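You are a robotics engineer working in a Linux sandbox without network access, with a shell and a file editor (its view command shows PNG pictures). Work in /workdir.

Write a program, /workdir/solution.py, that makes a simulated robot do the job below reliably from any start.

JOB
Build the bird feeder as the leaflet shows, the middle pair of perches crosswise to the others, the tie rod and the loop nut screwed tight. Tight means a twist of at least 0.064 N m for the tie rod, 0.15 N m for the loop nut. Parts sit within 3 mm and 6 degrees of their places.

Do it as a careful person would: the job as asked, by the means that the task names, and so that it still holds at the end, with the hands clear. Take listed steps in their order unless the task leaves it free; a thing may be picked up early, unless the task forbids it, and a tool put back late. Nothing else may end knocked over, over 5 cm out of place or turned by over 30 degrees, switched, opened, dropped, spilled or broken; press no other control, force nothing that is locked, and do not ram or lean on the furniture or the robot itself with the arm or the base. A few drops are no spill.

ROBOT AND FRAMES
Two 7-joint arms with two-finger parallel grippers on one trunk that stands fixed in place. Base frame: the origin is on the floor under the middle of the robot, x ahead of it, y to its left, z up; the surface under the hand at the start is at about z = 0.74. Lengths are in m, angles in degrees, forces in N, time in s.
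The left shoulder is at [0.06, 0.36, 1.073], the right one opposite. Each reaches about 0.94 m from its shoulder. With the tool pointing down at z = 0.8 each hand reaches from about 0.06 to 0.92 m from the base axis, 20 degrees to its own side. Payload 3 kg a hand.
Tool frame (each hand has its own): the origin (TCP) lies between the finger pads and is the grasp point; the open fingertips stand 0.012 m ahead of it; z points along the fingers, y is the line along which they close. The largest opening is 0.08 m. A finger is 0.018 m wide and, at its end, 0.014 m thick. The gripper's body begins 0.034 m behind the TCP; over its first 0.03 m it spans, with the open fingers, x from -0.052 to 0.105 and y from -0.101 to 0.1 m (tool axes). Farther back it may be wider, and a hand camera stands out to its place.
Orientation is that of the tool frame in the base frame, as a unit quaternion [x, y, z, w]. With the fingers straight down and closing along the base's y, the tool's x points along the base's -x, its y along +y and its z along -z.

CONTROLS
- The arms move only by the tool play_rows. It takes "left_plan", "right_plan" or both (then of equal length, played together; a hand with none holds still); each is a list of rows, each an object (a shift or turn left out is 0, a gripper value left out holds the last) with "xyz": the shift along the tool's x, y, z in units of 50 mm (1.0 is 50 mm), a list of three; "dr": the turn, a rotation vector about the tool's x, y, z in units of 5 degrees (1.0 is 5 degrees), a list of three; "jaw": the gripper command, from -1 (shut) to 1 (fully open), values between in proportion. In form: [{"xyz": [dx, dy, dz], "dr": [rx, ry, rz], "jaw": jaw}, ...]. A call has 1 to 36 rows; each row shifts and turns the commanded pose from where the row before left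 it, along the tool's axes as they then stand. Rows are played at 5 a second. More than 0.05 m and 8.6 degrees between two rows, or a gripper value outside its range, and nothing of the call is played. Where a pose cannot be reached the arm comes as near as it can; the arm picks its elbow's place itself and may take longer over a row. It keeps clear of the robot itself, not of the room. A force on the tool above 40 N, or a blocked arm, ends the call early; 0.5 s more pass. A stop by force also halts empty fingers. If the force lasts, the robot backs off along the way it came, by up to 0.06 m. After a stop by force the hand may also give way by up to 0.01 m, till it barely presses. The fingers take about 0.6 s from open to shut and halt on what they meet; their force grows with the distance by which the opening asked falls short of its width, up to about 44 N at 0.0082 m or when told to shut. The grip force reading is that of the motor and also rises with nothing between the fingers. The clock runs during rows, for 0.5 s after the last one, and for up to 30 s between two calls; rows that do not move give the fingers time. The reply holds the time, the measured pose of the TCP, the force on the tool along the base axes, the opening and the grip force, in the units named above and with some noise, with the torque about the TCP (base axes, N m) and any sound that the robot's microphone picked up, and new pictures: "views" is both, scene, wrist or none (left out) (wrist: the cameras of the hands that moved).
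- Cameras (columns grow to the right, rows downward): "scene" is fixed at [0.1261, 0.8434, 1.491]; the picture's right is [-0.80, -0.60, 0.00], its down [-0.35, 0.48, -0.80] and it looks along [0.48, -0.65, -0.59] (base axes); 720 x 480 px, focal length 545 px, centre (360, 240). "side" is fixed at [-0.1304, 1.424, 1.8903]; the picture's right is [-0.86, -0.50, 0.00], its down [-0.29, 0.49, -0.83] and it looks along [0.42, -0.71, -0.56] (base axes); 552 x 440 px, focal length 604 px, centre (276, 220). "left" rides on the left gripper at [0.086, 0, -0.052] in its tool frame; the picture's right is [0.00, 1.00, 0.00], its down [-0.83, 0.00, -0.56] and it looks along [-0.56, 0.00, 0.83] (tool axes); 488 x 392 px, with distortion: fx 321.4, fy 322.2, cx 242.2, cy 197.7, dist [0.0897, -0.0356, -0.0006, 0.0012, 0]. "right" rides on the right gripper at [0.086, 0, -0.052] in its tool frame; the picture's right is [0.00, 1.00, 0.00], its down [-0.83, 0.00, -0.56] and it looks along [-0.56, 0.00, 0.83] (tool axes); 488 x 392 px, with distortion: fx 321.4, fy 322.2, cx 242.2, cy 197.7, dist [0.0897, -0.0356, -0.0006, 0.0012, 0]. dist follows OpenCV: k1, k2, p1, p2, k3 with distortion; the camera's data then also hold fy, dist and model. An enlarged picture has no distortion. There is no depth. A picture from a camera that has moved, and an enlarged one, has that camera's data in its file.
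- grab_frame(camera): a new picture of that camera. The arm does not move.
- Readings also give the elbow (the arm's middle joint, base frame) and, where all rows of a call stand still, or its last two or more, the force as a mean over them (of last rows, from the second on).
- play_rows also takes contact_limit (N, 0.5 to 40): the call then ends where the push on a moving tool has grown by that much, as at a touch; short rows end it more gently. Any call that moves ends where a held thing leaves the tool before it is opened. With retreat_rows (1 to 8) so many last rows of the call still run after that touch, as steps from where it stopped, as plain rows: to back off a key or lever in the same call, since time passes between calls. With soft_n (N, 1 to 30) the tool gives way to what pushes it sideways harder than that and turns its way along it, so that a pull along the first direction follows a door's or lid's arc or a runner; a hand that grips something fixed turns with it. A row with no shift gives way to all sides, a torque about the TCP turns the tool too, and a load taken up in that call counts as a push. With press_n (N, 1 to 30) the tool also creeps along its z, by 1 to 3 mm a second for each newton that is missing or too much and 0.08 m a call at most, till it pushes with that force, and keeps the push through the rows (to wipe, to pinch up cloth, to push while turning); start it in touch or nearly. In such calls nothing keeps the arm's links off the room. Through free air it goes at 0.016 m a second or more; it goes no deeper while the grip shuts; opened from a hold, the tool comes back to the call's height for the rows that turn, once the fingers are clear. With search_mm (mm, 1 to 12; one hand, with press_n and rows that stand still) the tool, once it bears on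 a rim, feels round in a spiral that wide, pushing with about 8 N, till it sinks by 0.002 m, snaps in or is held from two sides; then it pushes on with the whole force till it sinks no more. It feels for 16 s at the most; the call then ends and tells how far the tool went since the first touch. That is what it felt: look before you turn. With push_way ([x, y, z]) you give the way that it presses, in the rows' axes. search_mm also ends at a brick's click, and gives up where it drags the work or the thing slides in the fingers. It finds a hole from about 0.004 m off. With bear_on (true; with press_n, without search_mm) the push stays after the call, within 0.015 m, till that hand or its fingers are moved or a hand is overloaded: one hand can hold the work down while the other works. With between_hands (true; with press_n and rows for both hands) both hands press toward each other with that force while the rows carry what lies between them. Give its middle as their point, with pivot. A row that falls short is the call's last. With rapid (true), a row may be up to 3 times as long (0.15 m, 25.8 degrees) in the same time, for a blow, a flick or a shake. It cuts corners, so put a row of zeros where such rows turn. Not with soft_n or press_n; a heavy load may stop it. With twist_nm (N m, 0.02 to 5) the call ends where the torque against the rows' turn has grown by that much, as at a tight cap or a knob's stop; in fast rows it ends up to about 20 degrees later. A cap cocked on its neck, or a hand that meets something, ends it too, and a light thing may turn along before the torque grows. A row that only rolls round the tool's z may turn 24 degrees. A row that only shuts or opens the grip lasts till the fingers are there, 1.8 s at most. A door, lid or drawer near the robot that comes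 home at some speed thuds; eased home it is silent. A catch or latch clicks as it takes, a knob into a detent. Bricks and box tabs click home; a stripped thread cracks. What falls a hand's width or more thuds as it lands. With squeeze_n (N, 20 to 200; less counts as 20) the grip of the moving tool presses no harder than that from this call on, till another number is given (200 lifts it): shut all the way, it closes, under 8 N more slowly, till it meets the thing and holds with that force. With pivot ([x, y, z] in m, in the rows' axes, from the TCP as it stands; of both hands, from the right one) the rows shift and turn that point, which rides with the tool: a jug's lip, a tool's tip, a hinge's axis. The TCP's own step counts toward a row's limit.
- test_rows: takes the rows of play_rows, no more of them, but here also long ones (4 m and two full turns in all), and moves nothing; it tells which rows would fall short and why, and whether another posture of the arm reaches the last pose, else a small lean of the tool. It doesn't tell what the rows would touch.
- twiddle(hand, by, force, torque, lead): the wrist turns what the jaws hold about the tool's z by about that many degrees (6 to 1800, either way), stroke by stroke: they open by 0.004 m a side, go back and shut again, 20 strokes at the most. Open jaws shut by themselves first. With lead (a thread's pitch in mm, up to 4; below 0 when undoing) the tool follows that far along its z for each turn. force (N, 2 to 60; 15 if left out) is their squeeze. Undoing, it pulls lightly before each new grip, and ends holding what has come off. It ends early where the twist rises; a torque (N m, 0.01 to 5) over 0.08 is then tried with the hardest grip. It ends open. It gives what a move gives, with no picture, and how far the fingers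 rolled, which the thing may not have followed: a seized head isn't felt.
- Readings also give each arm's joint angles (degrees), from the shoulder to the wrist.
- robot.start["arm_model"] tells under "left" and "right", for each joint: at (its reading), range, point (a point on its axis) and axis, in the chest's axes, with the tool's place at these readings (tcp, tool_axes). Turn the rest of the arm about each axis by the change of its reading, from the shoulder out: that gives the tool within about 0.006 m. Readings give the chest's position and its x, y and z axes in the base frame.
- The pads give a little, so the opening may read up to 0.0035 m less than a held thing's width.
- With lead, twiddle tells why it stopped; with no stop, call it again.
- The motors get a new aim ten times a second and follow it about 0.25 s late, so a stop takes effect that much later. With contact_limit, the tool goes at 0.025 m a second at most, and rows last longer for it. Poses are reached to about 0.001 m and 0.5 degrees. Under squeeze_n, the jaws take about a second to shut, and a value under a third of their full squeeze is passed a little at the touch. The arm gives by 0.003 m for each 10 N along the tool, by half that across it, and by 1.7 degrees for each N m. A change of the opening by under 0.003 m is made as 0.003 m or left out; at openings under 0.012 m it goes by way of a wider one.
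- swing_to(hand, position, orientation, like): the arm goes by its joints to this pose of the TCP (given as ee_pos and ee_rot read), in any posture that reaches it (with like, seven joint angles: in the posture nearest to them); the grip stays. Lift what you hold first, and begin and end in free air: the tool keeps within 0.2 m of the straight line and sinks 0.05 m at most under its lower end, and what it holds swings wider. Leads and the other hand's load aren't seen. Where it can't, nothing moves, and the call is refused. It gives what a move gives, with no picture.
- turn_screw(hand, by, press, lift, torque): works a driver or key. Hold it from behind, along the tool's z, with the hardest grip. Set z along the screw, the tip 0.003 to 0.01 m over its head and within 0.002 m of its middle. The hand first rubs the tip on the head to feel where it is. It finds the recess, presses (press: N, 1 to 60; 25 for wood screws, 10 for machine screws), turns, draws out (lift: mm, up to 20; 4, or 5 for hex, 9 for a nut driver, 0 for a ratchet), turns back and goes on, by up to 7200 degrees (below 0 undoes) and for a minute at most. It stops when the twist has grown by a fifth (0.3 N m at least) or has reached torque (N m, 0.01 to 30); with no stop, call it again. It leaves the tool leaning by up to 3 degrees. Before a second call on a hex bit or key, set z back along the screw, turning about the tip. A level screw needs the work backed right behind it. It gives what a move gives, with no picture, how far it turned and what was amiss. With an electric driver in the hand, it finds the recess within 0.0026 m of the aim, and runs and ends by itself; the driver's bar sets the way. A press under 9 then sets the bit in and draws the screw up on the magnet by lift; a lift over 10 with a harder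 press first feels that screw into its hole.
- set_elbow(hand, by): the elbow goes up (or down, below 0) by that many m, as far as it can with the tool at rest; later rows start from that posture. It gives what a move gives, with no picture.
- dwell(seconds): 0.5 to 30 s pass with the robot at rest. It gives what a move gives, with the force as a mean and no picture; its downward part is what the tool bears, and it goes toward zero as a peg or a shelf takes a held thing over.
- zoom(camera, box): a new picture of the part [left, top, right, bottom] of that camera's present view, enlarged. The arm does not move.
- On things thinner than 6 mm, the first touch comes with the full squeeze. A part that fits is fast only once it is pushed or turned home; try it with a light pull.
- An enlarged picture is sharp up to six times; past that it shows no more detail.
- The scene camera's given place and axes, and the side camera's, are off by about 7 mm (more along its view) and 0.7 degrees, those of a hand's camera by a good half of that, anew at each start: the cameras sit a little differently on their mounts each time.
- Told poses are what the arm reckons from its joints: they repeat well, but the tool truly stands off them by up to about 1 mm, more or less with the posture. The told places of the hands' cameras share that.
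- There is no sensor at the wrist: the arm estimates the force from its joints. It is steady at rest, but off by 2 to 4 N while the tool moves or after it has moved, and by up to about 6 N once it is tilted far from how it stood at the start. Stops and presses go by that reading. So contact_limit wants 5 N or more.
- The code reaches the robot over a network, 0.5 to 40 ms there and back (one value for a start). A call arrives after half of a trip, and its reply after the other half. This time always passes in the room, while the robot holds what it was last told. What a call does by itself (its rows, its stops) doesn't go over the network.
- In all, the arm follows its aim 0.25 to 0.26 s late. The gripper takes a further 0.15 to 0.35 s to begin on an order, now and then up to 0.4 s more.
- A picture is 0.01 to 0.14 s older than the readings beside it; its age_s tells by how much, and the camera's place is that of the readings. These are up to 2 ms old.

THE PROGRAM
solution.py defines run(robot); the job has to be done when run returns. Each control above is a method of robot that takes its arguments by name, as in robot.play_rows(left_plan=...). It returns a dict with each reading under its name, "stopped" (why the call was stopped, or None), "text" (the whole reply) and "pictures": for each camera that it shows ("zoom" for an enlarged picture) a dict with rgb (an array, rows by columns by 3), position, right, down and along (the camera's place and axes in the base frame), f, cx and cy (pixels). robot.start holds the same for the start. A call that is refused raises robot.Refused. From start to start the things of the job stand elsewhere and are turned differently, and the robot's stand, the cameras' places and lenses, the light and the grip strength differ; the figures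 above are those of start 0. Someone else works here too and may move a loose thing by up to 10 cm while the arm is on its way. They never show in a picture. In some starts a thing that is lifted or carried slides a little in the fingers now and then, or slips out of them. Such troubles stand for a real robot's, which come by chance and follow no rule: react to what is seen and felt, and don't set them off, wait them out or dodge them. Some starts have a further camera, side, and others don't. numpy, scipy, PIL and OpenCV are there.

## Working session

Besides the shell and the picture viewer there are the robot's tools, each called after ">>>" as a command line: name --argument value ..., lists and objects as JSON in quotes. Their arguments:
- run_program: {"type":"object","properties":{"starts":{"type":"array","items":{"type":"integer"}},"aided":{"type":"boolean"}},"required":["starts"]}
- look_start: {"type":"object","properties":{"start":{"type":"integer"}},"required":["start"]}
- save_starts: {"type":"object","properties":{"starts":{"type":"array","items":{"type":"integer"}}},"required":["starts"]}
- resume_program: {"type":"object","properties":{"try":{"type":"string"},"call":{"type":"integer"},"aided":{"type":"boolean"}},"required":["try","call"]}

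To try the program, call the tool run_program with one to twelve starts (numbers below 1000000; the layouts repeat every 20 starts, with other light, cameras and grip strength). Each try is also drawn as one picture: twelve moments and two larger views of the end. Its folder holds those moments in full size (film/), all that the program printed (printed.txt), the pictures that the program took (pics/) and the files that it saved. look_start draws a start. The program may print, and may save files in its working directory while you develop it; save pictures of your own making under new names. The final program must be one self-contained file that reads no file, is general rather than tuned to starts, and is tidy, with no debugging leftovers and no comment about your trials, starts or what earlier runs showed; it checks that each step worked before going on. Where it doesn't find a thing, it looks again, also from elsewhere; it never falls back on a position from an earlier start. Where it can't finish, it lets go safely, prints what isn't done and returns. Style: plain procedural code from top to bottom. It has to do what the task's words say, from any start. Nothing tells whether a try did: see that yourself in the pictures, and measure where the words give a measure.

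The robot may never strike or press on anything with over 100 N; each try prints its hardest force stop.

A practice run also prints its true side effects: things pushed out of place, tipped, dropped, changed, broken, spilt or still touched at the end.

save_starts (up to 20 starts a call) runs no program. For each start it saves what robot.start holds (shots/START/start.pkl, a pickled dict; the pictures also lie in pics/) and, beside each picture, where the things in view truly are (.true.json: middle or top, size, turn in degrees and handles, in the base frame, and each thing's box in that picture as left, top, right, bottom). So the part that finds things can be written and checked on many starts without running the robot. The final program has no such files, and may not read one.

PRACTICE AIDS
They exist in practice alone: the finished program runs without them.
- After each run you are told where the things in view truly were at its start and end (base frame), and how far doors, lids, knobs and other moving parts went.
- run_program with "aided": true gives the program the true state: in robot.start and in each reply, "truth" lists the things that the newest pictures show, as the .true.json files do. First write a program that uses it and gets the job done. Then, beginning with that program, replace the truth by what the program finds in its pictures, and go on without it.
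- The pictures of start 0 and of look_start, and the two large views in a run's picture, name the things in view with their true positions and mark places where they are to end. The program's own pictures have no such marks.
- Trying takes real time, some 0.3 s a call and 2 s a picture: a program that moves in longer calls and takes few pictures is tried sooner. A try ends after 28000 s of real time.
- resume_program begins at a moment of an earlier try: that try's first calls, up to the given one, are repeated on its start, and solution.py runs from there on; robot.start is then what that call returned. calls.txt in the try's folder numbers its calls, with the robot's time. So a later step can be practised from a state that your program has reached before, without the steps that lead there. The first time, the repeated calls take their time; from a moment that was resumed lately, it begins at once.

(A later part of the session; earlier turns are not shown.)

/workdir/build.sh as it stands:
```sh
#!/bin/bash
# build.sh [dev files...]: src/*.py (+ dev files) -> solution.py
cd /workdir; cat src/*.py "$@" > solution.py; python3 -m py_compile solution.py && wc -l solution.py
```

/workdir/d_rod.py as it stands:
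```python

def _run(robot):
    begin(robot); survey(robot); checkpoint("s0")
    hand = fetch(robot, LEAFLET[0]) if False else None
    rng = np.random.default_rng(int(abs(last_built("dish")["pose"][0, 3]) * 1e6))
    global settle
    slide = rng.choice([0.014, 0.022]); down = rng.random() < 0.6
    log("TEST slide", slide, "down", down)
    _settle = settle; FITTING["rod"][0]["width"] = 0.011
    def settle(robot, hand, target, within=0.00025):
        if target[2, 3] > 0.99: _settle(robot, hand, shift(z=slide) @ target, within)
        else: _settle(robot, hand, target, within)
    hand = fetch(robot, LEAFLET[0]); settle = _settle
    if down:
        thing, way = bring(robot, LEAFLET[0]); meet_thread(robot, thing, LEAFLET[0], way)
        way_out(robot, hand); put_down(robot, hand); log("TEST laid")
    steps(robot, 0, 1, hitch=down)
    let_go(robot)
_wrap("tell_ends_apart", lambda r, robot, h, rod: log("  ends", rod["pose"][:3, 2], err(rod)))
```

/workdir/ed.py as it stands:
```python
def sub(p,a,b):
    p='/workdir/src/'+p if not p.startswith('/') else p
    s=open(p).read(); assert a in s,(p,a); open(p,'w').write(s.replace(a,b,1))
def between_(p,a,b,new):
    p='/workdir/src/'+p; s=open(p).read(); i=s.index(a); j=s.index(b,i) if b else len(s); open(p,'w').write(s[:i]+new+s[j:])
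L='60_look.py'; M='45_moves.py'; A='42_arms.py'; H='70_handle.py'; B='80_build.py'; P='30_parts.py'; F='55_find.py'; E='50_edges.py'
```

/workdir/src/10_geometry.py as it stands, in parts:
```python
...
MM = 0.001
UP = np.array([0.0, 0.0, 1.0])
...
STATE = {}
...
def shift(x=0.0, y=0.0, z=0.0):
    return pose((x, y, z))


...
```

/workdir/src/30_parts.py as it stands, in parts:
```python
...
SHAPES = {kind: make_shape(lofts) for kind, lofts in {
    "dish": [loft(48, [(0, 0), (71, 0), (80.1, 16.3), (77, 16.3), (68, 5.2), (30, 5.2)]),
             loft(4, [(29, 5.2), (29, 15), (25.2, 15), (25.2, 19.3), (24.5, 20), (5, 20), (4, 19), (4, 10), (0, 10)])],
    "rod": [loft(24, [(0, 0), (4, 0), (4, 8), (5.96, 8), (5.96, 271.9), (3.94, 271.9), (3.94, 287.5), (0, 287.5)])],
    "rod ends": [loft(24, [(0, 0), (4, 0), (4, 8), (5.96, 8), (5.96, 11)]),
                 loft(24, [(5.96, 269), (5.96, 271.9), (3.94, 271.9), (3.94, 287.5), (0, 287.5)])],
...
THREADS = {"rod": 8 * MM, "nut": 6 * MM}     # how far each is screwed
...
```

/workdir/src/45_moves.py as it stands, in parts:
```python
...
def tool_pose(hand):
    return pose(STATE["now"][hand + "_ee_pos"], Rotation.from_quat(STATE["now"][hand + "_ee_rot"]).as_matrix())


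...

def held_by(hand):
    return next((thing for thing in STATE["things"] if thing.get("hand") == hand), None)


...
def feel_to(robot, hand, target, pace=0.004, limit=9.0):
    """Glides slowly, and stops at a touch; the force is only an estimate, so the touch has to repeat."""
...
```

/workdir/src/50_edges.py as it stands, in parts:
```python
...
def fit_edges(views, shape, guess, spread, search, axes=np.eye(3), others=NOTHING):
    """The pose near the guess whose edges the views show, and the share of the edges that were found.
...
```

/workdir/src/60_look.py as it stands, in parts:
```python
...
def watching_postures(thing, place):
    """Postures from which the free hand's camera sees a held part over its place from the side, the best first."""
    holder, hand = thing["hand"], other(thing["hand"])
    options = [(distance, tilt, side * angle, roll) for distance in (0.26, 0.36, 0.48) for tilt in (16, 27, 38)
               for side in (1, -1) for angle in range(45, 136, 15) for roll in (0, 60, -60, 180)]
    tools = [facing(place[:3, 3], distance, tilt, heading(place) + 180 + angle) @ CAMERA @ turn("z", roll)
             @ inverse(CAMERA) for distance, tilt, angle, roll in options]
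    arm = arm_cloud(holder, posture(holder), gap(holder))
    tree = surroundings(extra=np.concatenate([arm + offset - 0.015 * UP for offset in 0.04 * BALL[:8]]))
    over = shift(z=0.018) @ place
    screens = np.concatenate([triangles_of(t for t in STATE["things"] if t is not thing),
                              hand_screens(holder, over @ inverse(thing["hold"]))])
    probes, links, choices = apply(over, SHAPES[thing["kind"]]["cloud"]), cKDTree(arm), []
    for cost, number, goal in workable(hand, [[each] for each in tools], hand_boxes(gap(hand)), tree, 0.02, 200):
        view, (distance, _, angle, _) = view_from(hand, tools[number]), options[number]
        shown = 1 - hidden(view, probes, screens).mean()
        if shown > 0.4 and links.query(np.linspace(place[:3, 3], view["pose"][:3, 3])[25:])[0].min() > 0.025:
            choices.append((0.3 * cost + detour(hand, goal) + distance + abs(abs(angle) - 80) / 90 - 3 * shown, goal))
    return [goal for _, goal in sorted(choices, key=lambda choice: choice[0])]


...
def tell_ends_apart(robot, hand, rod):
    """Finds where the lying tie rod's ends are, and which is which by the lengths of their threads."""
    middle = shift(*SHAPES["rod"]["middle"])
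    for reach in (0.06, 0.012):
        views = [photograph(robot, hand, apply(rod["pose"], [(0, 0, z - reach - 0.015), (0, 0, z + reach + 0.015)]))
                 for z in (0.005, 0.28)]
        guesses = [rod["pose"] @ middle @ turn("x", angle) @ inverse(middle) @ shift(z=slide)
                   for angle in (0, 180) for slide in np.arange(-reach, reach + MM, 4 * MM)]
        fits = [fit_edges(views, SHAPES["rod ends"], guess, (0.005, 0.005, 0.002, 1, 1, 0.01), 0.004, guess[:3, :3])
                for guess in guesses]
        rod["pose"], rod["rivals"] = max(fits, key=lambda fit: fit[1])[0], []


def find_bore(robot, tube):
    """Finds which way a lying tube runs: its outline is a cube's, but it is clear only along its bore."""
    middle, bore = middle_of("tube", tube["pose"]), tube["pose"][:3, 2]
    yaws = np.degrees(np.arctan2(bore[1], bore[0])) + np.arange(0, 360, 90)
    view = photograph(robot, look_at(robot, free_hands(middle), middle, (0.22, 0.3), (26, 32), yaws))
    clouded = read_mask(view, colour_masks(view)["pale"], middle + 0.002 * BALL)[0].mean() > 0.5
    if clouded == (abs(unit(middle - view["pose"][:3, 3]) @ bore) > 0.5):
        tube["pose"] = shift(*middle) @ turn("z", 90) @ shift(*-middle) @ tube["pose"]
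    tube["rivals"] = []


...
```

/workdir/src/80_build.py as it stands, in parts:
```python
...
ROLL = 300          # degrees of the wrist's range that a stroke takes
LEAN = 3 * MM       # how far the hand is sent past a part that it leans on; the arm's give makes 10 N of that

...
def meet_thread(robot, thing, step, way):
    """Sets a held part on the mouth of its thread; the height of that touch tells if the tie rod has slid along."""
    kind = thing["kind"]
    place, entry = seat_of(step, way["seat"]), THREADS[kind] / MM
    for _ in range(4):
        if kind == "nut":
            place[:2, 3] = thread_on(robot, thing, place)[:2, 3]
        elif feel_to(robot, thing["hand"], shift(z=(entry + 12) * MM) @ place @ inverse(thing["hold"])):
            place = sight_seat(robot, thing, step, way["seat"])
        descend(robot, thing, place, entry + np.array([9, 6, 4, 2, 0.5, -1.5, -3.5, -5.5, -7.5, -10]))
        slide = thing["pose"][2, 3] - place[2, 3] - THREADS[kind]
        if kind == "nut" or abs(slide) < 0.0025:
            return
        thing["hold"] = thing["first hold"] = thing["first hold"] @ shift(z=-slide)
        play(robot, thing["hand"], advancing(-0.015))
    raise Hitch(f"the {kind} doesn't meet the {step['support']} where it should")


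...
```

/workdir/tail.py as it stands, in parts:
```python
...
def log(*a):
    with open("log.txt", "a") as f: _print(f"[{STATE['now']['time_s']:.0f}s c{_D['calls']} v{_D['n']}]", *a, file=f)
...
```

>>> run_program --starts '[34,36,41]' --aided true

```text
start 34: the program ran to its end; ended at 376 s after 222 calls; force stops 0; side effects: none; picture: runs/035_start34/film.png
truly, at the start (base frame, m): feeder dish middle [0.411, 0.108, 0.75], turned -90.0 degrees; seed cone middle [0.459, 0.414, 0.754], turned 23.0 degrees; port block middle [0.228, 0.089, 0.759], turned -67.0 degrees; perch middle [0.448, -0.018, 0.746], turned -158.0 degrees; perch middle [0.484, -0.134, 0.761], turned -172.0 degrees; seed tube middle [0.34, 0.417, 0.765], turned 127.0 degrees; port block middle [0.399, 0.267, 0.759], turned -115.0 degrees; perch middle [0.489, -0.17, 0.761], turned -172.0 degrees; perch middle [0.494, -0.206, 0.761], turned -172.0 degrees; seed tube middle [0.299, 0.276, 0.765], turned -51.0 degrees; port block middle [0.368, 0.572, 0.759], turned 119.0 degrees; perch middle [0.499, -0.241, 0.761], turned -172.0 degrees; perch middle [0.504, -0.277, 0.761], turned -172.0 degrees; seed tube middle [0.617, 0.424, 0.765], turned -155.0 degrees; feeder roof middle [0.315, -0.104, 0.76], turned 30.0 degrees; tie rod middle [0.533, -0.32, 0.888], turned -82.0 degrees
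truly, at the end (base frame, m): feeder dish middle [0.411, 0.104, 0.75], turned -119.0 degrees; seed cone middle [0.459, 0.414, 0.754], turned 23.0 degrees; port block middle [0.228, 0.089, 0.759], turned -67.0 degrees; perch middle [0.448, -0.018, 0.746], turned -158.0 degrees; perch middle [0.484, -0.134, 0.761], turned -172.0 degrees; seed tube middle [0.34, 0.417, 0.765], turned 127.0 degrees; port block middle [0.399, 0.267, 0.759], turned -115.0 degrees; perch middle [0.489, -0.17, 0.761], turned -172.0 degrees; perch middle [0.494, -0.206, 0.761], turned -172.0 degrees; seed tube middle [0.299, 0.276, 0.765], turned -51.0 degrees; port block middle [0.368, 0.572, 0.759], turned 119.0 degrees; perch middle [0.499, -0.241, 0.761], turned -172.0 degrees; perch middle [0.504, -0.277, 0.761], turned -172.0 degrees; seed tube middle [0.617, 0.424, 0.765], turned -155.0 degrees; feeder roof middle [0.315, -0.104, 0.76], turned 30.0 degrees; tie rod middle [0.411, 0.104, 0.896], turned -170.0 degrees

start 36: the program ran to its end; ended at 148 s after 80 calls; force stops 0; side effects: bf rod is still touched; picture: runs/035_start36/film.png
truly, at the start (base frame, m): feeder dish middle [0.618, 0.103, 0.75], turned -92.0 degrees; seed cone middle [0.493, 0.46, 0.754], turned 15.0 degrees; port block middle [0.461, 0.082, 0.759], turned 144.0 degrees; perch middle [0.809, 0.006, 0.746], turned 36.0 degrees; perch middle [0.63, -0.11, 0.761], turned 170.0 degrees; seed tube middle [0.533, 0.567, 0.765], turned -25.0 degrees; port block middle [0.527, 0.246, 0.759], turned 19.0 degrees; perch middle [0.624, -0.146, 0.761], turned 170.0 degrees; perch middle [0.618, -0.181, 0.761], turned 170.0 degrees; seed tube middle [0.642, 0.514, 0.765], turned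 109.0 degrees; port block middle [0.463, 0.378, 0.759], turned -12.0 degrees; perch middle [0.612, -0.217, 0.761], turned 170.0 degrees; perch middle [0.606, -0.252, 0.761], turned 170.0 degrees; seed tube middle [0.613, 0.36, 0.765], turned -1.0 degrees; feeder roof middle [0.475, -0.106, 0.76], turned 114.0 degrees; tie rod middle [0.62, -0.302, 0.888], turned -100.0 degrees
truly, at the end (base frame, m): feeder dish middle [0.615, 0.097, 0.763], turned -91.0 degrees; seed cone middle [0.493, 0.46, 0.754], turned 15.0 degrees; port block middle [0.461, 0.082, 0.759], turned 144.0 degrees; perch middle [0.809, 0.006, 0.746], turned 36.0 degrees; perch middle [0.63, -0.11, 0.761], turned 170.0 degrees; seed tube middle [0.533, 0.567, 0.765], turned -25.0 degrees; port block middle [0.527, 0.246, 0.759], turned 19.0 degrees; perch middle [0.624, -0.146, 0.761], turned 170.0 degrees; perch middle [0.618, -0.181, 0.761], turned 170.0 degrees; seed tube middle [0.642, 0.514, 0.765], turned 109.0 degrees; port block middle [0.463, 0.378, 0.759], turned -12.0 degrees; perch middle [0.612, -0.217, 0.761], turned 170.0 degrees; perch middle [0.605, -0.252, 0.761], turned 170.0 degrees; seed tube middle [0.613, 0.36, 0.765], turned -1.0 degrees; feeder roof middle [0.475, -0.106, 0.76], turned 114.0 degrees; tie rod middle [0.616, 0.098, 0.916], turned 84.0 degrees

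start 41: the program ran to its end; ended at 394 s after 225 calls; force stops 0; side effects: none; picture: runs/035_start41/film.png
truly, at the start (base frame, m): feeder dish middle [0.61, -0.051, 0.75], turned 107.0 degrees; seed cone middle [0.396, 0.004, 0.754], turned -119.0 degrees; port block middle [0.381, 0.228, 0.759], turned 92.0 degrees; perch middle [0.376, -0.163, 0.746], turned -142.0 degrees; perch middle [0.571, -0.306, 0.761], turned -156.0 degrees; seed tube middle [0.472, 0.264, 0.765], turned 103.0 degrees; port block middle [0.526, 0.134, 0.759], turned -81.0 degrees; perch middle [0.586, -0.339, 0.761], turned -156.0 degrees; perch middle [0.601, -0.372, 0.761], turned -156.0 degrees; seed tube middle [0.514, 0.436, 0.765], turned -81.0 degrees; port block middle [0.651, 0.151, 0.759], turned 10.0 degrees; perch middle [0.615, -0.405, 0.761], turned -156.0 degrees; perch middle [0.63, -0.438, 0.761], turned -156.0 degrees; seed tube middle [0.65, 0.263, 0.765], turned 163.0 degrees; feeder roof middle [0.428, -0.299, 0.76], turned 85.0 degrees; tie rod middle [0.67, -0.471, 0.888], turned -66.0 degrees
truly, at the end (base frame, m): feeder dish middle [0.61, -0.058, 0.75], turned 69.0 degrees; seed cone middle [0.396, 0.004, 0.754], turned -119.0 degrees; port block middle [0.381, 0.228, 0.759], turned 92.0 degrees; perch middle [0.376, -0.163, 0.746], turned -142.0 degrees; perch middle [0.571, -0.306, 0.761], turned -156.0 degrees; seed tube middle [0.472, 0.264, 0.765], turned 103.0 degrees; port block middle [0.526, 0.134, 0.759], turned -81.0 degrees; perch middle [0.586, -0.339, 0.761], turned -156.0 degrees; perch middle [0.601, -0.372, 0.761], turned -156.0 degrees; seed tube middle [0.514, 0.436, 0.765], turned -81.0 degrees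; port block middle [0.651, 0.151, 0.759], turned 10.0 degrees; perch middle [0.615, -0.405, 0.761], turned -156.0 degrees; perch middle [0.63, -0.438, 0.761], turned -156.0 degrees; seed tube middle [0.65, 0.263, 0.765], turned 163.0 degrees; feeder roof middle [0.428, -0.299, 0.76], turned 85.0 degrees; tie rod middle [0.61, -0.058, 0.896], turned -144.0 degrees
```

```bash
cd /workdir && for s in 36; do echo == $s; grep -vE "^\S+ \S+ \S+ +fit|^$|Traceback|checkpoint|^    " runs/035_start$s/log.txt | cut -c1-170; done; grep -h "TEST\|PRINT\|ends" runs/035_start{34,41}/log.txt | cut -c1-170
```

```text
== 36
[81s c42 v18] TEST slide 0.014 down True
[110s c46 v19]   sharpen right rod err [-0.8 -0.8 -0.2] lean 0.1/0 yaw 50.2/-100.0
[119s c52 v19]   grasp right rod 0.0112
[122s c54 v20]   hold err [-1.5 -1.5 14.4] lean 0.7/0 yaw 49.7/-100.0
[129s c59 v22]   hold err [ 0.3  1.9 13. ] lean 0.3/1 yaw -121.6/89.0
[129s c59 v22]   support err [ 0.6 -0.   0.3] lean 0.0/0 yaw -2.2/-92.0
[130s c61 v22]   ! play_rows stopped in row 4 (right hand): the force on the tool changed by as much as was asked; the  
[132s c62 v22]   ! play_rows stopped in row 4 (right hand): the force on the tool changed by as much as was asked; the  
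[133s c62 v22]   descend False [ 0.1 -1.5 20.8] [-0.3, -2.0, 1.9]
[135s c66 v24]   hold err [0.1 1.5 2.4] lean 1.6/2 yaw -122.1/88.0
[135s c66 v24]   support err [0.6 0.2 0.3] lean 0.0/0 yaw -2.4/-92.0
[146s c77 v24]   descend True [-0.3  0.5  0.3] [-7.7, -5.6, 28.3]
  File "solution.py", line 2636, in run
  File "solution.py", line 2660, in _run
  File "solution.py", line 2331, in meet_thread
  File "solution.py", line 2609, in g
  File "solution.py", line 2178, in sight_seat
<run_path>.Hitch: the dish isn't where it was seen
[70s c41 v18] TEST slide 0.022 down True
[156s c91 v26] TEST laid
[171s c102 v33]   ends [-0.0167  0.9979 -0.0624] err [ -1.9  -0.  -10. ] lean 93.6/90 yaw -88.5/-180.0
[177s c104 v34] PRINT Fitting the rod: no hand can get at the rod.
[190s c114 v41]   ends [-0.029  -0.9938 -0.1076] err [ -2.3  -6.6 -11.4] lean 96.2/90 yaw 88.3/-180.0
[70s c39 v18] TEST slide 0.022 down True
[182s c108 v28] TEST laid
[203s c121 v35]   ends [ 0.0063 -0.9997  0.0234] err [-0.4 -1.5 -6.5] lean 88.7/90 yaw -89.4/0.0
```

```bash
cd /workdir && cat > e1.py <<'EOF'
from ed import *
between_(L,'''        fits = [fit_edges(views, SHAPES["rod ends"]''','def find_bore','''        rod["pose"] = max(guesses, key=lambda guess: fit_edges(views, SHAPES["rod ends"], guess, spread, 0.004,
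                                                               guess[:3, :3])[1])
    rod["rivals"] = []


''')
sub(L,'''    middle = shift(*SHAPES["rod"]["middle"])
    for reach''','''    middle, spread = shift(*SHAPES["rod"]["middle"]), (0.005, 0.005, 0.001, 1, 1, 0.01)
    for reach''')
sub(M,'''def held_by(hand):''','''def push(hand):
    """The force with which the tool bears down."""
    return STATE["now"][hand + "_ft_force"][2]


def held_by(hand):''')
sub(B,'''    hand = thing["hand"]
    for height in heights:
        error = place[:3, 3] + height * MM * UP - thing["pose"][:3, 3]
        if not feel_to(robot, hand, shift(*error) @ tool_pose(hand), 0.002, 8.0):''','''    hand, free = thing["hand"], push(thing["hand"])
    for height in heights:
        error = place[:3, 3] + height * MM * UP - thing["pose"][:3, 3]
        if not feel_to(robot, hand, shift(*error) @ tool_pose(hand), 0.002, 8.0) or push(hand) > free + 12:''')
sub(B,'''        slide = thing["pose"][2, 3] - place[2, 3] - THREADS[kind]
        if kind == "nut" or abs(slide) < 0.0025:''','''        slide = thing["pose"][2, 3] + GIVE * push(thing["hand"]) - place[2, 3] - THREADS[kind]
        if kind == "nut" or abs(slide) < 0.003:''')
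sub(B,'''LEAN = 3 * MM       # how far the hand is sent past a part that it leans on; the arm's give makes 10 N of that''','''GIVE = 0.3 * MM     # of the arm along the tool, for each newton
LEAN = 10 * GIVE    # how far the hand is sent past a part that it leans on''')
EOF
python e1.py; awk 'length>120' src/*.py; grep -n "push" src/*.py | head; grep -h "descend True" runs/03[0-2]*/log.txt runs/02[4-9]*/log.txt | sed 's/.*, \([-0-9.]*\)\]/\1/' | sort -n | awk '{a[NR]=$1} END {print NR; for (i=1;i<=NR;i+=int(NR/12)) printf "%s ", a[i]; for (i=NR-8;i<=NR;i++) printf "%s ", a[i]}'
```

```text
src/45_moves.py:27:def push(hand):
src/70_handle.py:172:    """Ways in which a hand's shut fingers can come down beside a part and push it to a freer spot."""
src/80_build.py:267:    hand, free = thing["hand"], push(thing["hand"])
src/80_build.py:270:        if not feel_to(robot, hand, shift(*error) @ tool_pose(hand), 0.002, 8.0) or push(hand) > free + 12:
src/80_build.py:460:        slide = thing["pose"][2, 3] + GIVE * push(thing["hand"]) - place[2, 3] - THREADS[kind]
414
-3.2 -1.1 -0.5 -0.2 0.2 0.7 1.0 1.3 1.7 2.1 2.5 3.4 6.9 5.7 6.0 6.4 6.9 9.8 10.2 10.2 10.2 11.5 
```

```bash
cd /workdir && ./build.sh tail.py
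cat > ov.sh <<'EOF'
#!/bin/bash
for d in runs/$1_start*; do echo "== $d"; grep -E "PRINT|passed its limit|Error" $d/log.txt | grep -v "feeder is built" | uniq -c -f3 | cut -c5-150 | head -${2:-12}; done
EOF
chmod +x ov.sh
```

```text
2651 solution.py
```

>>> run_program --starts '[60,61,63,64,65,66,67,68,69,70]' --aided true

```text
start 60: the program ran to its end; ended at 1369 s after 853 calls; force stops 0; side effects: none; picture: runs/036_start60/film.png
truly, at the start (base frame, m): feeder dish middle [0.595, 0.028, 0.75], turned 173.0 degrees; seed cone middle [0.492, 0.382, 0.754], turned 149.0 degrees; port block middle [0.38, 0.133, 0.759], turned -79.0 degrees; perch middle [0.73, -0.099, 0.746], turned 173.0 degrees; perch middle [0.632, -0.17, 0.761], turned 179.0 degrees; seed tube middle [0.38, 0.28, 0.765], turned 109.0 degrees; port block middle [0.48, 0.233, 0.759], turned -104.0 degrees; perch middle [0.632, -0.206, 0.761], turned 179.0 degrees; perch middle [0.631, -0.242, 0.761], turned 179.0 degrees; seed tube middle [0.407, 0.404, 0.765], turned 107.0 degrees; port block middle [0.615, 0.203, 0.759], turned -148.0 degrees; perch middle [0.631, -0.278, 0.761], turned 179.0 degrees; perch middle [0.63, -0.314, 0.761], turned 179.0 degrees; seed tube middle [0.571, 0.369, 0.765], turned -57.0 degrees; feeder roof middle [0.448, -0.159, 0.76], turned -12.0 degrees; tie rod middle [0.652, -0.361, 0.888], turned -91.0 degrees
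truly, at the end (base frame, m): feeder dish middle [0.599, 0.026, 0.75], turned 8.0 degrees; seed cone middle [0.6, 0.026, 0.774], turned -98.0 degrees; port block middle [0.599, 0.026, 0.774], turned -173.0 degrees; perch middle [0.539, 0.017, 0.921], turned -172.0 degrees; perch middle [0.591, 0.086, 0.843], turned 98.0 degrees; seed tube middle [0.599, 0.025, 0.969], turned 98.0 degrees; port block middle [0.599, 0.025, 0.93], turned 8.0 degrees; perch middle [0.659, 0.034, 0.765], turned 7.0 degrees; perch middle [0.608, -0.035, 0.843], turned -82.0 degrees; seed tube middle [0.599, 0.025, 0.891], turned 98.0 degrees; port block middle [0.599, 0.025, 0.852], turned 98.0 degrees; perch middle [0.538, 0.018, 0.765], turned -173.0 degrees; perch middle [0.66, 0.033, 0.921], turned 8.0 degrees; seed tube middle [0.599, 0.026, 0.813], turned -82.0 degrees; feeder roof middle [0.599, 0.025, 1.009], turned 8.0 degrees; tie rod middle [0.599, 0.026, 0.896], turned -52.0 degrees

start 61: the program ran to its end; ended at 2234 s after 1453 calls; force stops 0; side effects: none; picture: runs/036_start61/film.png
truly, at the start (base frame, m): feeder dish middle [0.61, -0.051, 0.75], turned 107.0 degrees; seed cone middle [0.396, 0.004, 0.754], turned -119.0 degrees; port block middle [0.381, 0.228, 0.759], turned 92.0 degrees; perch middle [0.376, -0.163, 0.746], turned -142.0 degrees; perch middle [0.571, -0.307, 0.761], turned -156.0 degrees; seed tube middle [0.472, 0.264, 0.765], turned 103.0 degrees; port block middle [0.526, 0.134, 0.759], turned -81.0 degrees; perch middle [0.586, -0.34, 0.761], turned -156.0 degrees; perch middle [0.601, -0.372, 0.761], turned -156.0 degrees; seed tube middle [0.514, 0.436, 0.765], turned -81.0 degrees; port block middle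 [0.651, 0.151, 0.759], turned 10.0 degrees; perch middle [0.615, -0.405, 0.761], turned -156.0 degrees; perch middle [0.63, -0.438, 0.761], turned -156.0 degrees; seed tube middle [0.65, 0.263, 0.765], turned 163.0 degrees; feeder roof middle [0.428, -0.299, 0.76], turned 85.0 degrees; tie rod middle [0.67, -0.472, 0.888], turned -66.0 degrees
truly, at the end (base frame, m): feeder dish middle [0.615, -0.048, 0.75], turned 37.0 degrees; seed cone middle [0.615, -0.049, 0.774], turned -155.0 degrees; port block middle [0.615, -0.049, 0.774], turned -143.0 degrees; perch middle [0.577, -0.001, 0.843], turned 127.0 degrees; perch middle [0.664, -0.013, 0.765], turned 37.0 degrees; seed tube middle [0.615, -0.049, 0.813], turned -53.0 degrees; port block middle [0.615, -0.049, 0.852], turned 127.0 degrees; perch middle [0.566, -0.086, 0.765], turned -143.0 degrees; perch middle [0.652, -0.097, 0.843], turned -53.0 degrees; seed tube middle [0.615, -0.049, 0.891], turned -52.0 degrees; port block middle [0.615, -0.05, 0.93], turned 38.0 degrees; perch middle [0.17, -0.094, 0.052], turned -24.0 degrees; perch middle [0.663, -0.013, 0.921], turned 38.0 degrees; seed tube middle [0.65, 0.263, 0.765], turned 163.0 degrees; feeder roof middle [0.428, -0.299, 0.76], turned 85.0 degrees; tie rod middle [0.615, -0.048, 0.896], turned 97.0 degrees

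start 63: the program ran to its end; ended at 1286 s after 825 calls; force stops 0; side effects: none; picture: runs/036_start63/film.png
truly, at the start (base frame, m): feeder dish middle [0.466, -0.001, 0.75], turned 169.0 degrees; seed cone middle [0.374, 0.168, 0.754], turned -45.0 degrees; port block middle [0.484, 0.239, 0.759], turned 27.0 degrees; perch middle [0.586, 0.11, 0.746], turned 87.0 degrees; perch middle [0.656, -0.13, 0.761], turned -162.0 degrees; seed tube middle [0.589, 0.207, 0.765], turned -101.0 degrees; port block middle [0.642, -0.014, 0.759], turned -178.0 degrees; perch middle [0.667, -0.164, 0.761], turned -162.0 degrees; perch middle [0.678, -0.198, 0.761], turned -162.0 degrees; seed tube middle [0.431, 0.353, 0.765], turned 59.0 degrees; port block middle [0.677, 0.18, 0.759], turned -84.0 degrees; perch middle [0.69, -0.232, 0.761], turned -162.0 degrees; perch middle [0.652, -0.294, 0.746], turned -156.0 degrees; seed tube middle [0.713, 0.295, 0.765], turned -68.0 degrees; feeder roof middle [0.503, -0.244, 0.76], turned -160.0 degrees; tie rod middle [0.737, -0.304, 0.888], turned -72.0 degrees
truly, at the end (base frame, m): feeder dish middle [0.467, 0.004, 0.75], turned 106.0 degrees; seed cone middle [0.466, 0.005, 0.774], turned 59.0 degrees; port block middle [0.466, 0.003, 0.852], turned -164.0 degrees; perch middle [0.408, -0.013, 0.843], turned -164.0 degrees; perch middle [0.449, 0.062, 0.765], turned 106.0 degrees; seed tube middle [0.466, 0.004, 0.813], turned 16.0 degrees; port block middle [0.466, 0.004, 0.774], turned 106.0 degrees; perch middle [0.45, 0.062, 0.921], turned 106.0 degrees; perch middle [0.484, -0.055, 0.921], turned -74.0 degrees; seed tube middle [0.467, 0.003, 0.969], turned 16.0 degrees; port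 block middle [0.467, 0.003, 0.93], turned -74.0 degrees; perch middle [0.525, 0.021, 0.843], turned 16.0 degrees; perch middle [0.483, -0.055, 0.765], turned -74.0 degrees; seed tube middle [0.467, 0.003, 0.891], turned 16.0 degrees; feeder roof middle [0.467, 0.004, 1.009], turned -74.0 degrees; tie rod middle [0.467, 0.004, 0.896], turned 46.0 degrees

start 64: the program ran to its end; ended at 1326 s after 836 calls; force stops 0; side effects: none; picture: runs/036_start64/film.png
truly, at the start (base frame, m): feeder dish middle [0.44, -0.048, 0.75], turned -6.0 degrees; seed cone middle [0.392, 0.41, 0.754], turned 57.0 degrees; port block middle [0.47, 0.294, 0.759], turned 85.0 degrees; perch middle [0.779, -0.152, 0.746], turned -45.0 degrees; perch middle [0.657, -0.125, 0.761], turned 172.0 degrees; seed tube middle [0.53, 0.175, 0.765], turned -42.0 degrees; port block middle [0.622, 0.315, 0.759], turned -174.0 degrees; perch middle [0.652, -0.161, 0.761], turned 172.0 degrees; perch middle [0.647, -0.197, 0.761], turned 172.0 degrees; seed tube middle [0.408, 0.087, 0.765], turned 161.0 degrees; port block middle [0.661, 0.166, 0.759], turned -82.0 degrees; perch middle [0.642, -0.232, 0.761], turned 172.0 degrees; perch middle [0.637, -0.268, 0.761], turned 172.0 degrees; seed tube middle [0.561, 0.46, 0.765], turned 57.0 degrees; feeder roof middle [0.613, 0.035, 0.76], turned -1.0 degrees; tie rod middle [0.653, -0.317, 0.888], turned -98.0 degrees
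truly, at the end (base frame, m): feeder dish middle [0.445, -0.054, 0.75], turned 90.0 degrees; seed cone middle [0.446, -0.054, 0.774], turned 177.0 degrees; port block middle [0.446, -0.054, 0.774], turned 180.0 degrees; perch middle [0.507, -0.055, 0.921], turned -2.0 degrees; perch middle [0.506, -0.054, 0.765], turned 0.0 degrees; seed tube middle [0.446, -0.053, 0.891], turned 179.0 degrees; port block middle [0.446, -0.053, 0.852], turned 89.0 degrees; perch middle [0.385, -0.053, 0.765], turned 180.0 degrees; perch middle [0.447, 0.008, 0.843], turned 89.0 degrees; seed tube middle [0.446, -0.053, 0.813], turned -1.0 degrees; port block middle [0.446, -0.053, 0.93], turned -2.0 degrees; perch middle [0.445, -0.114, 0.843], turned -91.0 degrees; perch middle [0.385, -0.051, 0.921], turned 178.0 degrees; seed tube middle [0.446, -0.053, 0.969], turned -2.0 degrees; feeder roof middle [0.445, -0.054, 1.009], turned -92.0 degrees; tie rod middle [0.445, -0.054, 0.896], turned -180.0 degrees

start 65: the program ran to its end; ended at 1268 s after 809 calls; force stops 0; side effects: none; picture: runs/036_start65/film.png
truly, at the start (base frame, m): feeder dish middle [0.519, 0.077, 0.75], turned -178.0 degrees; seed cone middle [0.623, 0.417, 0.754], turned 133.0 degrees; port block middle [0.338, 0.087, 0.759], turned -133.0 degrees; perch middle [0.699, 0.1, 0.746], turned 84.0 degrees; perch middle [0.693, -0.045, 0.761], turned 167.0 degrees; seed tube middle [0.463, 0.384, 0.765], turned -1.0 degrees; port block middle [0.35, 0.215, 0.759], turned -41.0 degrees; perch middle [0.685, -0.08, 0.761], turned 167.0 degrees; perch middle [0.676, -0.115, 0.761], turned 167.0 degrees; seed tube middle [0.74, 0.223, 0.765], turned -32.0 degrees; port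 block middle [0.553, 0.247, 0.759], turned -47.0 degrees; perch middle [0.668, -0.15, 0.761], turned 167.0 degrees; perch middle [0.536, -0.34, 0.746], turned -128.0 degrees; seed tube middle [0.54, 0.377, 0.765], turned 13.0 degrees; feeder roof middle [0.529, -0.112, 0.76], turned 3.0 degrees; tie rod middle [0.671, -0.236, 0.888], turned -103.0 degrees
truly, at the end (base frame, m): feeder dish middle [0.52, 0.077, 0.75], turned -62.0 degrees; seed cone middle [0.521, 0.077, 0.774], turned -154.0 degrees; port block middle [0.52, 0.077, 0.774], turned 28.0 degrees; perch middle [0.574, 0.106, 0.921], turned 29.0 degrees; perch middle [0.466, 0.048, 0.765], turned -152.0 degrees; seed tube middle [0.52, 0.077, 0.891], turned -61.0 degrees; port block middle [0.52, 0.077, 0.93], turned -151.0 degrees; perch middle [0.549, 0.024, 0.843], turned -61.0 degrees; perch middle [0.467, 0.047, 0.921], turned -151.0 degrees; seed tube middle [0.52, 0.076, 0.969], turned -61.0 degrees; port block middle [0.519, 0.077, 0.852], turned -61.0 degrees; perch middle [0.49, 0.13, 0.843], turned 119.0 degrees; perch middle [0.574, 0.106, 0.765], turned 28.0 degrees; seed tube middle [0.52, 0.077, 0.813], turned -61.0 degrees; feeder roof middle [0.52, 0.077, 1.009], turned -61.0 degrees; tie rod middle [0.52, 0.077, 0.896], turned -121.0 degrees

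start 66: the program ran to its end; ended at 1431 s after 883 calls; force stops 0; side effects: none; picture: runs/036_start66/film.png
truly, at the start (base frame, m): feeder dish middle [0.614, 0.254, 0.75], turned 1.0 degrees; seed cone middle [0.605, 0.507, 0.754], turned -43.0 degrees; port block middle [0.381, 0.329, 0.759], turned -67.0 degrees; perch middle [0.611, -0.021, 0.746], turned -24.0 degrees; perch middle [0.727, -0.075, 0.761], turned 164.0 degrees; seed tube middle [0.449, 0.465, 0.765], turned 126.0 degrees; port block middle [0.495, 0.639, 0.759], turned -115.0 degrees; perch middle [0.717, -0.109, 0.761], turned 164.0 degrees; perch middle [0.707, -0.144, 0.761], turned 164.0 degrees; seed tube middle [0.463, 0.173, 0.765], turned 154.0 degrees; port block middle [0.626, 0.072, 0.759], turned 18.0 degrees; perch middle [0.697, -0.178, 0.761], turned 164.0 degrees; perch middle [0.686, -0.213, 0.761], turned 164.0 degrees; seed tube middle [0.386, 0.551, 0.765], turned -175.0 degrees; feeder roof middle [0.428, 0.002, 0.76], turned 56.0 degrees; tie rod middle [0.695, -0.264, 0.888], turned -106.0 degrees
truly, at the end (base frame, m): feeder dish middle [0.614, 0.253, 0.75], turned -91.0 degrees; seed cone middle [0.615, 0.253, 0.774], turned 103.0 degrees; port block middle [0.614, 0.252, 0.852], turned -92.0 degrees; perch middle [0.552, 0.253, 0.921], turned 178.0 degrees; perch middle [0.674, 0.25, 0.921], turned -2.0 degrees; seed tube middle [0.614, 0.253, 0.813], turned 88.0 degrees; port block middle [0.614, 0.253, 0.774], turned 178.0 degrees; perch middle [0.553, 0.254, 0.765], turned 178.0 degrees; perch middle [0.674, 0.251, 0.765], turned -2.0 degrees; seed tube middle [0.614, 0.252, 0.969], turned -2.0 degrees; port block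 middle [0.613, 0.252, 0.93], turned -2.0 degrees; perch middle [0.615, 0.313, 0.843], turned 88.0 degrees; perch middle [0.612, 0.192, 0.843], turned -92.0 degrees; seed tube middle [0.614, 0.252, 0.891], turned 178.0 degrees; feeder roof middle [0.614, 0.253, 1.009], turned 88.0 degrees; tie rod middle [0.614, 0.253, 0.896], turned 150.0 degrees

start 67: the program ran to its end; ended at 1337 s after 851 calls; force stops 0; side effects: none; picture: runs/036_start67/film.png
truly, at the start (base frame, m): feeder dish middle [0.42, 0.068, 0.75], turned -65.0 degrees; seed cone middle [0.539, 0.428, 0.754], turned -138.0 degrees; port block middle [0.339, 0.299, 0.759], turned 110.0 degrees; perch middle [0.584, -0.078, 0.746], turned -20.0 degrees; perch middle [0.666, -0.092, 0.761], turned -179.0 degrees; seed tube middle [0.629, 0.168, 0.765], turned -10.0 degrees; port block middle [0.329, 0.46, 0.759], turned 34.0 degrees; perch middle [0.667, -0.128, 0.761], turned -179.0 degrees; perch middle [0.667, -0.164, 0.761], turned -179.0 degrees; seed tube middle [0.559, 0.337, 0.765], turned 126.0 degrees; port block middle [0.639, 0.039, 0.759], turned 161.0 degrees; perch middle [0.668, -0.2, 0.761], turned -179.0 degrees; perch middle [0.668, -0.236, 0.761], turned -179.0 degrees; seed tube middle [0.444, 0.27, 0.765], turned -161.0 degrees; feeder roof middle [0.377, -0.141, 0.76], turned -136.0 degrees; tie rod middle [0.692, -0.283, 0.888], turned -89.0 degrees
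truly, at the end (base frame, m): feeder dish middle [0.421, 0.075, 0.75], turned 178.0 degrees; seed cone middle [0.421, 0.075, 0.774], turned 26.0 degrees; port block middle [0.419, 0.074, 0.93], turned 88.0 degrees; perch middle [0.358, 0.077, 0.843], turned 178.0 degrees; perch middle [0.418, 0.013, 0.921], turned -92.0 degrees; seed tube middle [0.42, 0.075, 0.813], turned -2.0 degrees; port block middle [0.419, 0.075, 0.852], turned 178.0 degrees; perch middle [0.48, 0.073, 0.843], turned -2.0 degrees; perch middle [0.418, 0.013, 0.765], turned -92.0 degrees; seed tube middle [0.42, 0.075, 0.891], turned -92.0 degrees; port block middle [0.42, 0.074, 0.774], turned 88.0 degrees; perch middle [0.422, 0.135, 0.765], turned 88.0 degrees; perch middle [0.421, 0.135, 0.921], turned 88.0 degrees; seed tube middle [0.42, 0.074, 0.969], turned 178.0 degrees; feeder roof middle [0.42, 0.074, 1.009], turned 178.0 degrees; tie rod middle [0.421, 0.075, 0.896], turned -1.0 degrees

start 68: the program ran to its end; ended at 1307 s after 817 calls; force stops 0; side effects: none; picture: runs/036_start68/film.png
truly, at the start (base frame, m): feeder dish middle [0.536, 0.006, 0.75], turned -94.0 degrees; seed cone middle [0.392, 0.416, 0.754], turned -45.0 degrees; port block middle [0.355, 0.032, 0.759], turned 100.0 degrees; perch middle [0.373, -0.103, 0.746], turned 63.0 degrees; perch middle [0.663, -0.112, 0.761], turned -180.0 degrees; seed tube middle [0.445, 0.25, 0.765], turned -152.0 degrees; port block middle [0.328, 0.157, 0.759], turned -11.0 degrees; perch middle [0.663, -0.148, 0.761], turned -180.0 degrees; perch middle [0.663, -0.184, 0.761], turned -180.0 degrees; seed tube middle [0.478, 0.409, 0.765], turned -172.0 degrees; port block middle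 [0.638, 0.233, 0.759], turned -68.0 degrees; perch middle [0.592, -0.227, 0.75], turned -177.0 degrees; perch middle [0.521, -0.448, 0.746], turned 5.0 degrees; seed tube middle [0.587, 0.336, 0.765], turned -14.0 degrees; feeder roof middle [0.498, -0.177, 0.76], turned 84.0 degrees; tie rod middle [0.685, -0.303, 0.888], turned -90.0 degrees
truly, at the end (base frame, m): feeder dish middle [0.542, 0.007, 0.75], turned 73.0 degrees; seed cone middle [0.542, 0.008, 0.774], turned 104.0 degrees; port block middle [0.541, 0.007, 0.852], turned -17.0 degrees; perch middle [0.525, -0.051, 0.765], turned -107.0 degrees; perch middle [0.559, 0.065, 0.765], turned 73.0 degrees; seed tube middle [0.541, 0.007, 0.813], turned 73.0 degrees; port block middle [0.542, 0.007, 0.774], turned -107.0 degrees; perch middle [0.483, 0.025, 0.843], turned 163.0 degrees; perch middle [0.6, -0.011, 0.843], turned -17.0 degrees; seed tube middle [0.541, 0.007, 0.89], turned 163.0 degrees; port block middle [0.541, 0.006, 0.929], turned 73.0 degrees; perch middle [0.524, -0.052, 0.921], turned -107.0 degrees; perch middle [0.559, 0.065, 0.92], turned 73.0 degrees; seed tube middle [0.541, 0.007, 0.968], turned 163.0 degrees; feeder roof middle [0.541, 0.007, 1.008], turned -107.0 degrees; tie rod middle [0.542, 0.007, 0.896], turned -76.0 degrees

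start 69: the program ran to its end; ended at 1202 s after 766 calls; force stops 0; side effects: none; picture: runs/036_start69/film.png
truly, at the start (base frame, m): feeder dish middle [0.435, 0.002, 0.75], turned 95.0 degrees; seed cone middle [0.327, 0.399, 0.754], turned 38.0 degrees; port block middle [0.335, 0.229, 0.759], turned -26.0 degrees; perch middle [0.609, 0.052, 0.746], turned 76.0 degrees; perch middle [0.638, -0.12, 0.746], turned -83.0 degrees; seed tube middle [0.512, 0.262, 0.765], turned -15.0 degrees; port block middle [0.281, 0.08, 0.759], turned 4.0 degrees; perch middle [0.537, -0.197, 0.761], turned 180.0 degrees; perch middle [0.537, -0.233, 0.761], turned 180.0 degrees; seed tube middle [0.445, 0.345, 0.765], turned -12.0 degrees; port block middle [0.598, 0.141, 0.759], turned -72.0 degrees; perch middle [0.537, -0.269, 0.761], turned 180.0 degrees; perch middle [0.537, -0.305, 0.761], turned 180.0 degrees; seed tube middle [0.594, 0.314, 0.765], turned -145.0 degrees; feeder roof middle [0.37, -0.191, 0.76], turned 106.0 degrees; tie rod middle [0.56, -0.352, 0.888], turned -90.0 degrees
truly, at the end (base frame, m): feeder dish middle [0.436, 0.003, 0.75], turned 17.0 degrees; seed cone middle [0.436, 0.004, 0.774], turned -53.0 degrees; port block middle [0.435, 0.003, 0.852], turned -74.0 degrees; perch middle [0.494, 0.02, 0.765], turned 16.0 degrees; perch middle [0.377, -0.013, 0.765], turned -164.0 degrees; seed tube middle [0.436, 0.003, 0.969], turned -74.0 degrees; port block middle [0.435, 0.003, 0.93], turned -164.0 degrees; perch middle [0.452, -0.055, 0.843], turned -74.0 degrees; perch middle [0.418, 0.062, 0.843], turned 106.0 degrees; seed tube middle [0.435, 0.003, 0.813], turned -164.0 degrees; port block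 middle [0.436, 0.004, 0.774], turned -164.0 degrees; perch middle [0.494, 0.019, 0.921], turned 16.0 degrees; perch middle [0.377, -0.014, 0.921], turned -164.0 degrees; seed tube middle [0.435, 0.003, 0.891], turned 106.0 degrees; feeder roof middle [0.436, 0.003, 1.009], turned -164.0 degrees; tie rod middle [0.436, 0.003, 0.896], turned 47.0 degrees

start 70: the program ran to its end; ended at 1383 s after 880 calls; force stops 0; side effects: none; picture: runs/036_start70/film.png
truly, at the start (base frame, m): feeder dish middle [0.49, 0.061, 0.75], turned -2.0 degrees; seed cone middle [0.495, 0.337, 0.754], turned -92.0 degrees; port block middle [0.63, 0.315, 0.759], turned 71.0 degrees; perch middle [0.624, -0.005, 0.746], turned 156.0 degrees; perch middle [0.707, -0.125, 0.761], turned -177.0 degrees; seed tube middle [0.618, 0.492, 0.765], turned 63.0 degrees; port block middle [0.499, 0.431, 0.759], turned 91.0 degrees; perch middle [0.745, -0.164, 0.757], turned -141.0 degrees; perch middle [0.703, -0.218, 0.761], turned -164.0 degrees; seed tube middle [0.482, 0.25, 0.765], turned 156.0 degrees; port block middle [0.72, 0.15, 0.759], turned -175.0 degrees; perch middle [0.713, -0.252, 0.761], turned -164.0 degrees; perch middle [0.723, -0.287, 0.761], turned -164.0 degrees; seed tube middle [0.743, 0.352, 0.765], turned -158.0 degrees; feeder roof middle [0.542, -0.209, 0.76], turned -165.0 degrees; tie rod middle [0.758, -0.325, 0.888], turned -74.0 degrees
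truly, at the end (base frame, m): feeder dish middle [0.491, 0.059, 0.75], turned 4.0 degrees; seed cone middle [0.491, 0.059, 0.774], turned 121.0 degrees; port block middle [0.491, 0.059, 0.852], turned -85.0 degrees; perch middle [0.496, -0.002, 0.843], turned -85.0 degrees; perch middle [0.551, 0.064, 0.765], turned 4.0 degrees; seed tube middle [0.49, 0.059, 0.891], turned -86.0 degrees; port block middle [0.49, 0.059, 0.93], turned 4.0 degrees; perch middle [0.43, 0.054, 0.765], turned -176.0 degrees; perch middle [0.429, 0.055, 0.921], turned -176.0 degrees; seed tube middle [0.49, 0.059, 0.969], turned 94.0 degrees; port block middle [0.49, 0.059, 0.774], turned -176.0 degrees; perch middle [0.551, 0.064, 0.921], turned 4.0 degrees; perch middle [0.485, 0.119, 0.843], turned 95.0 degrees; seed tube middle [0.49, 0.059, 0.813], turned 5.0 degrees; feeder roof middle [0.491, 0.059, 1.009], turned -176.0 degrees; tie rod middle [0.49, 0.059, 0.896], turned 155.0 degrees
```

```bash
cd /workdir && ./ov.sh 036 14
```

```text
== runs/036_start60
== runs/036_start61
  2 [391s c222 v46] PRINT Fitting the perch: the perch doesn't go into its seat.
  1 [686s c420 v92] PRINT Fitting the perch: the perch has moved in the fingers, and leaves the arm no room.
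  1 [712s c432 v96] PRINT Fitting the perch: the perch has slipped out of the fingers.
  1 [742s c449 v102] PRINT Fitting the perch: the perch isn't where it was seen.
  1 [967s c595 v137] PRINT Fitting the tube: the tube has slipped out of the fingers.
 12 [1288s c814 v202] PRINT Fitting the perch: no perch is to be seen.
  1 [2229s c1452 v488] PRINT Stopped, as the perch can't be fitted. Not fitted: perch, tube, roof, nut.
== runs/036_start63
  1 [680s c424 v91] PRINT Watching from elsewhere: the left arm finds no clear way
  1 [1032s c677 v146] PRINT Fitting the nut: the nut has slipped out of the fingers.
== runs/036_start64
== runs/036_start65
  1 [926s c607 v137] PRINT Fitting the tube: the tube doesn't sit in the fingers as it should.
  1 [955s c619 v142] PRINT Fitting the tube: the tie rod isn't where it was seen.
== runs/036_start66
  2 [20s c18 v8] PRINT A view is left out: no arm can be brought there
  1 [522s c319 v66] PRINT Fitting the block: the block isn't where it was seen.
  2 [1042s c666 v145] PRINT Fitting the tube: the left arm finds no clear way.
  4 [1079s c689 v150] PRINT Trying another posture: the left arm finds no clear way
  1 [1079s c689 v150] PRINT Fitting the tube: no arm can be brought there.
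  2 [1079s c689 v150] PRINT Trying another posture: the left arm finds no clear way
== runs/036_start67
  1 [620s c383 v81] PRINT Watching from elsewhere: the left arm finds no clear way
== runs/036_start68
  1 [384s c215 v42] PRINT Watching from elsewhere: the right arm finds no clear way
  1 [895s c559 v124] PRINT Fitting the perch: the perch can't be fitted as it was held.
== runs/036_start69
  1 [415s c240 v51] PRINT Watching from elsewhere: the left arm finds no clear way
== runs/036_start70
  1 [832s c523 v110] PRINT Fitting the tube: the tie rod isn't where it was seen.
```

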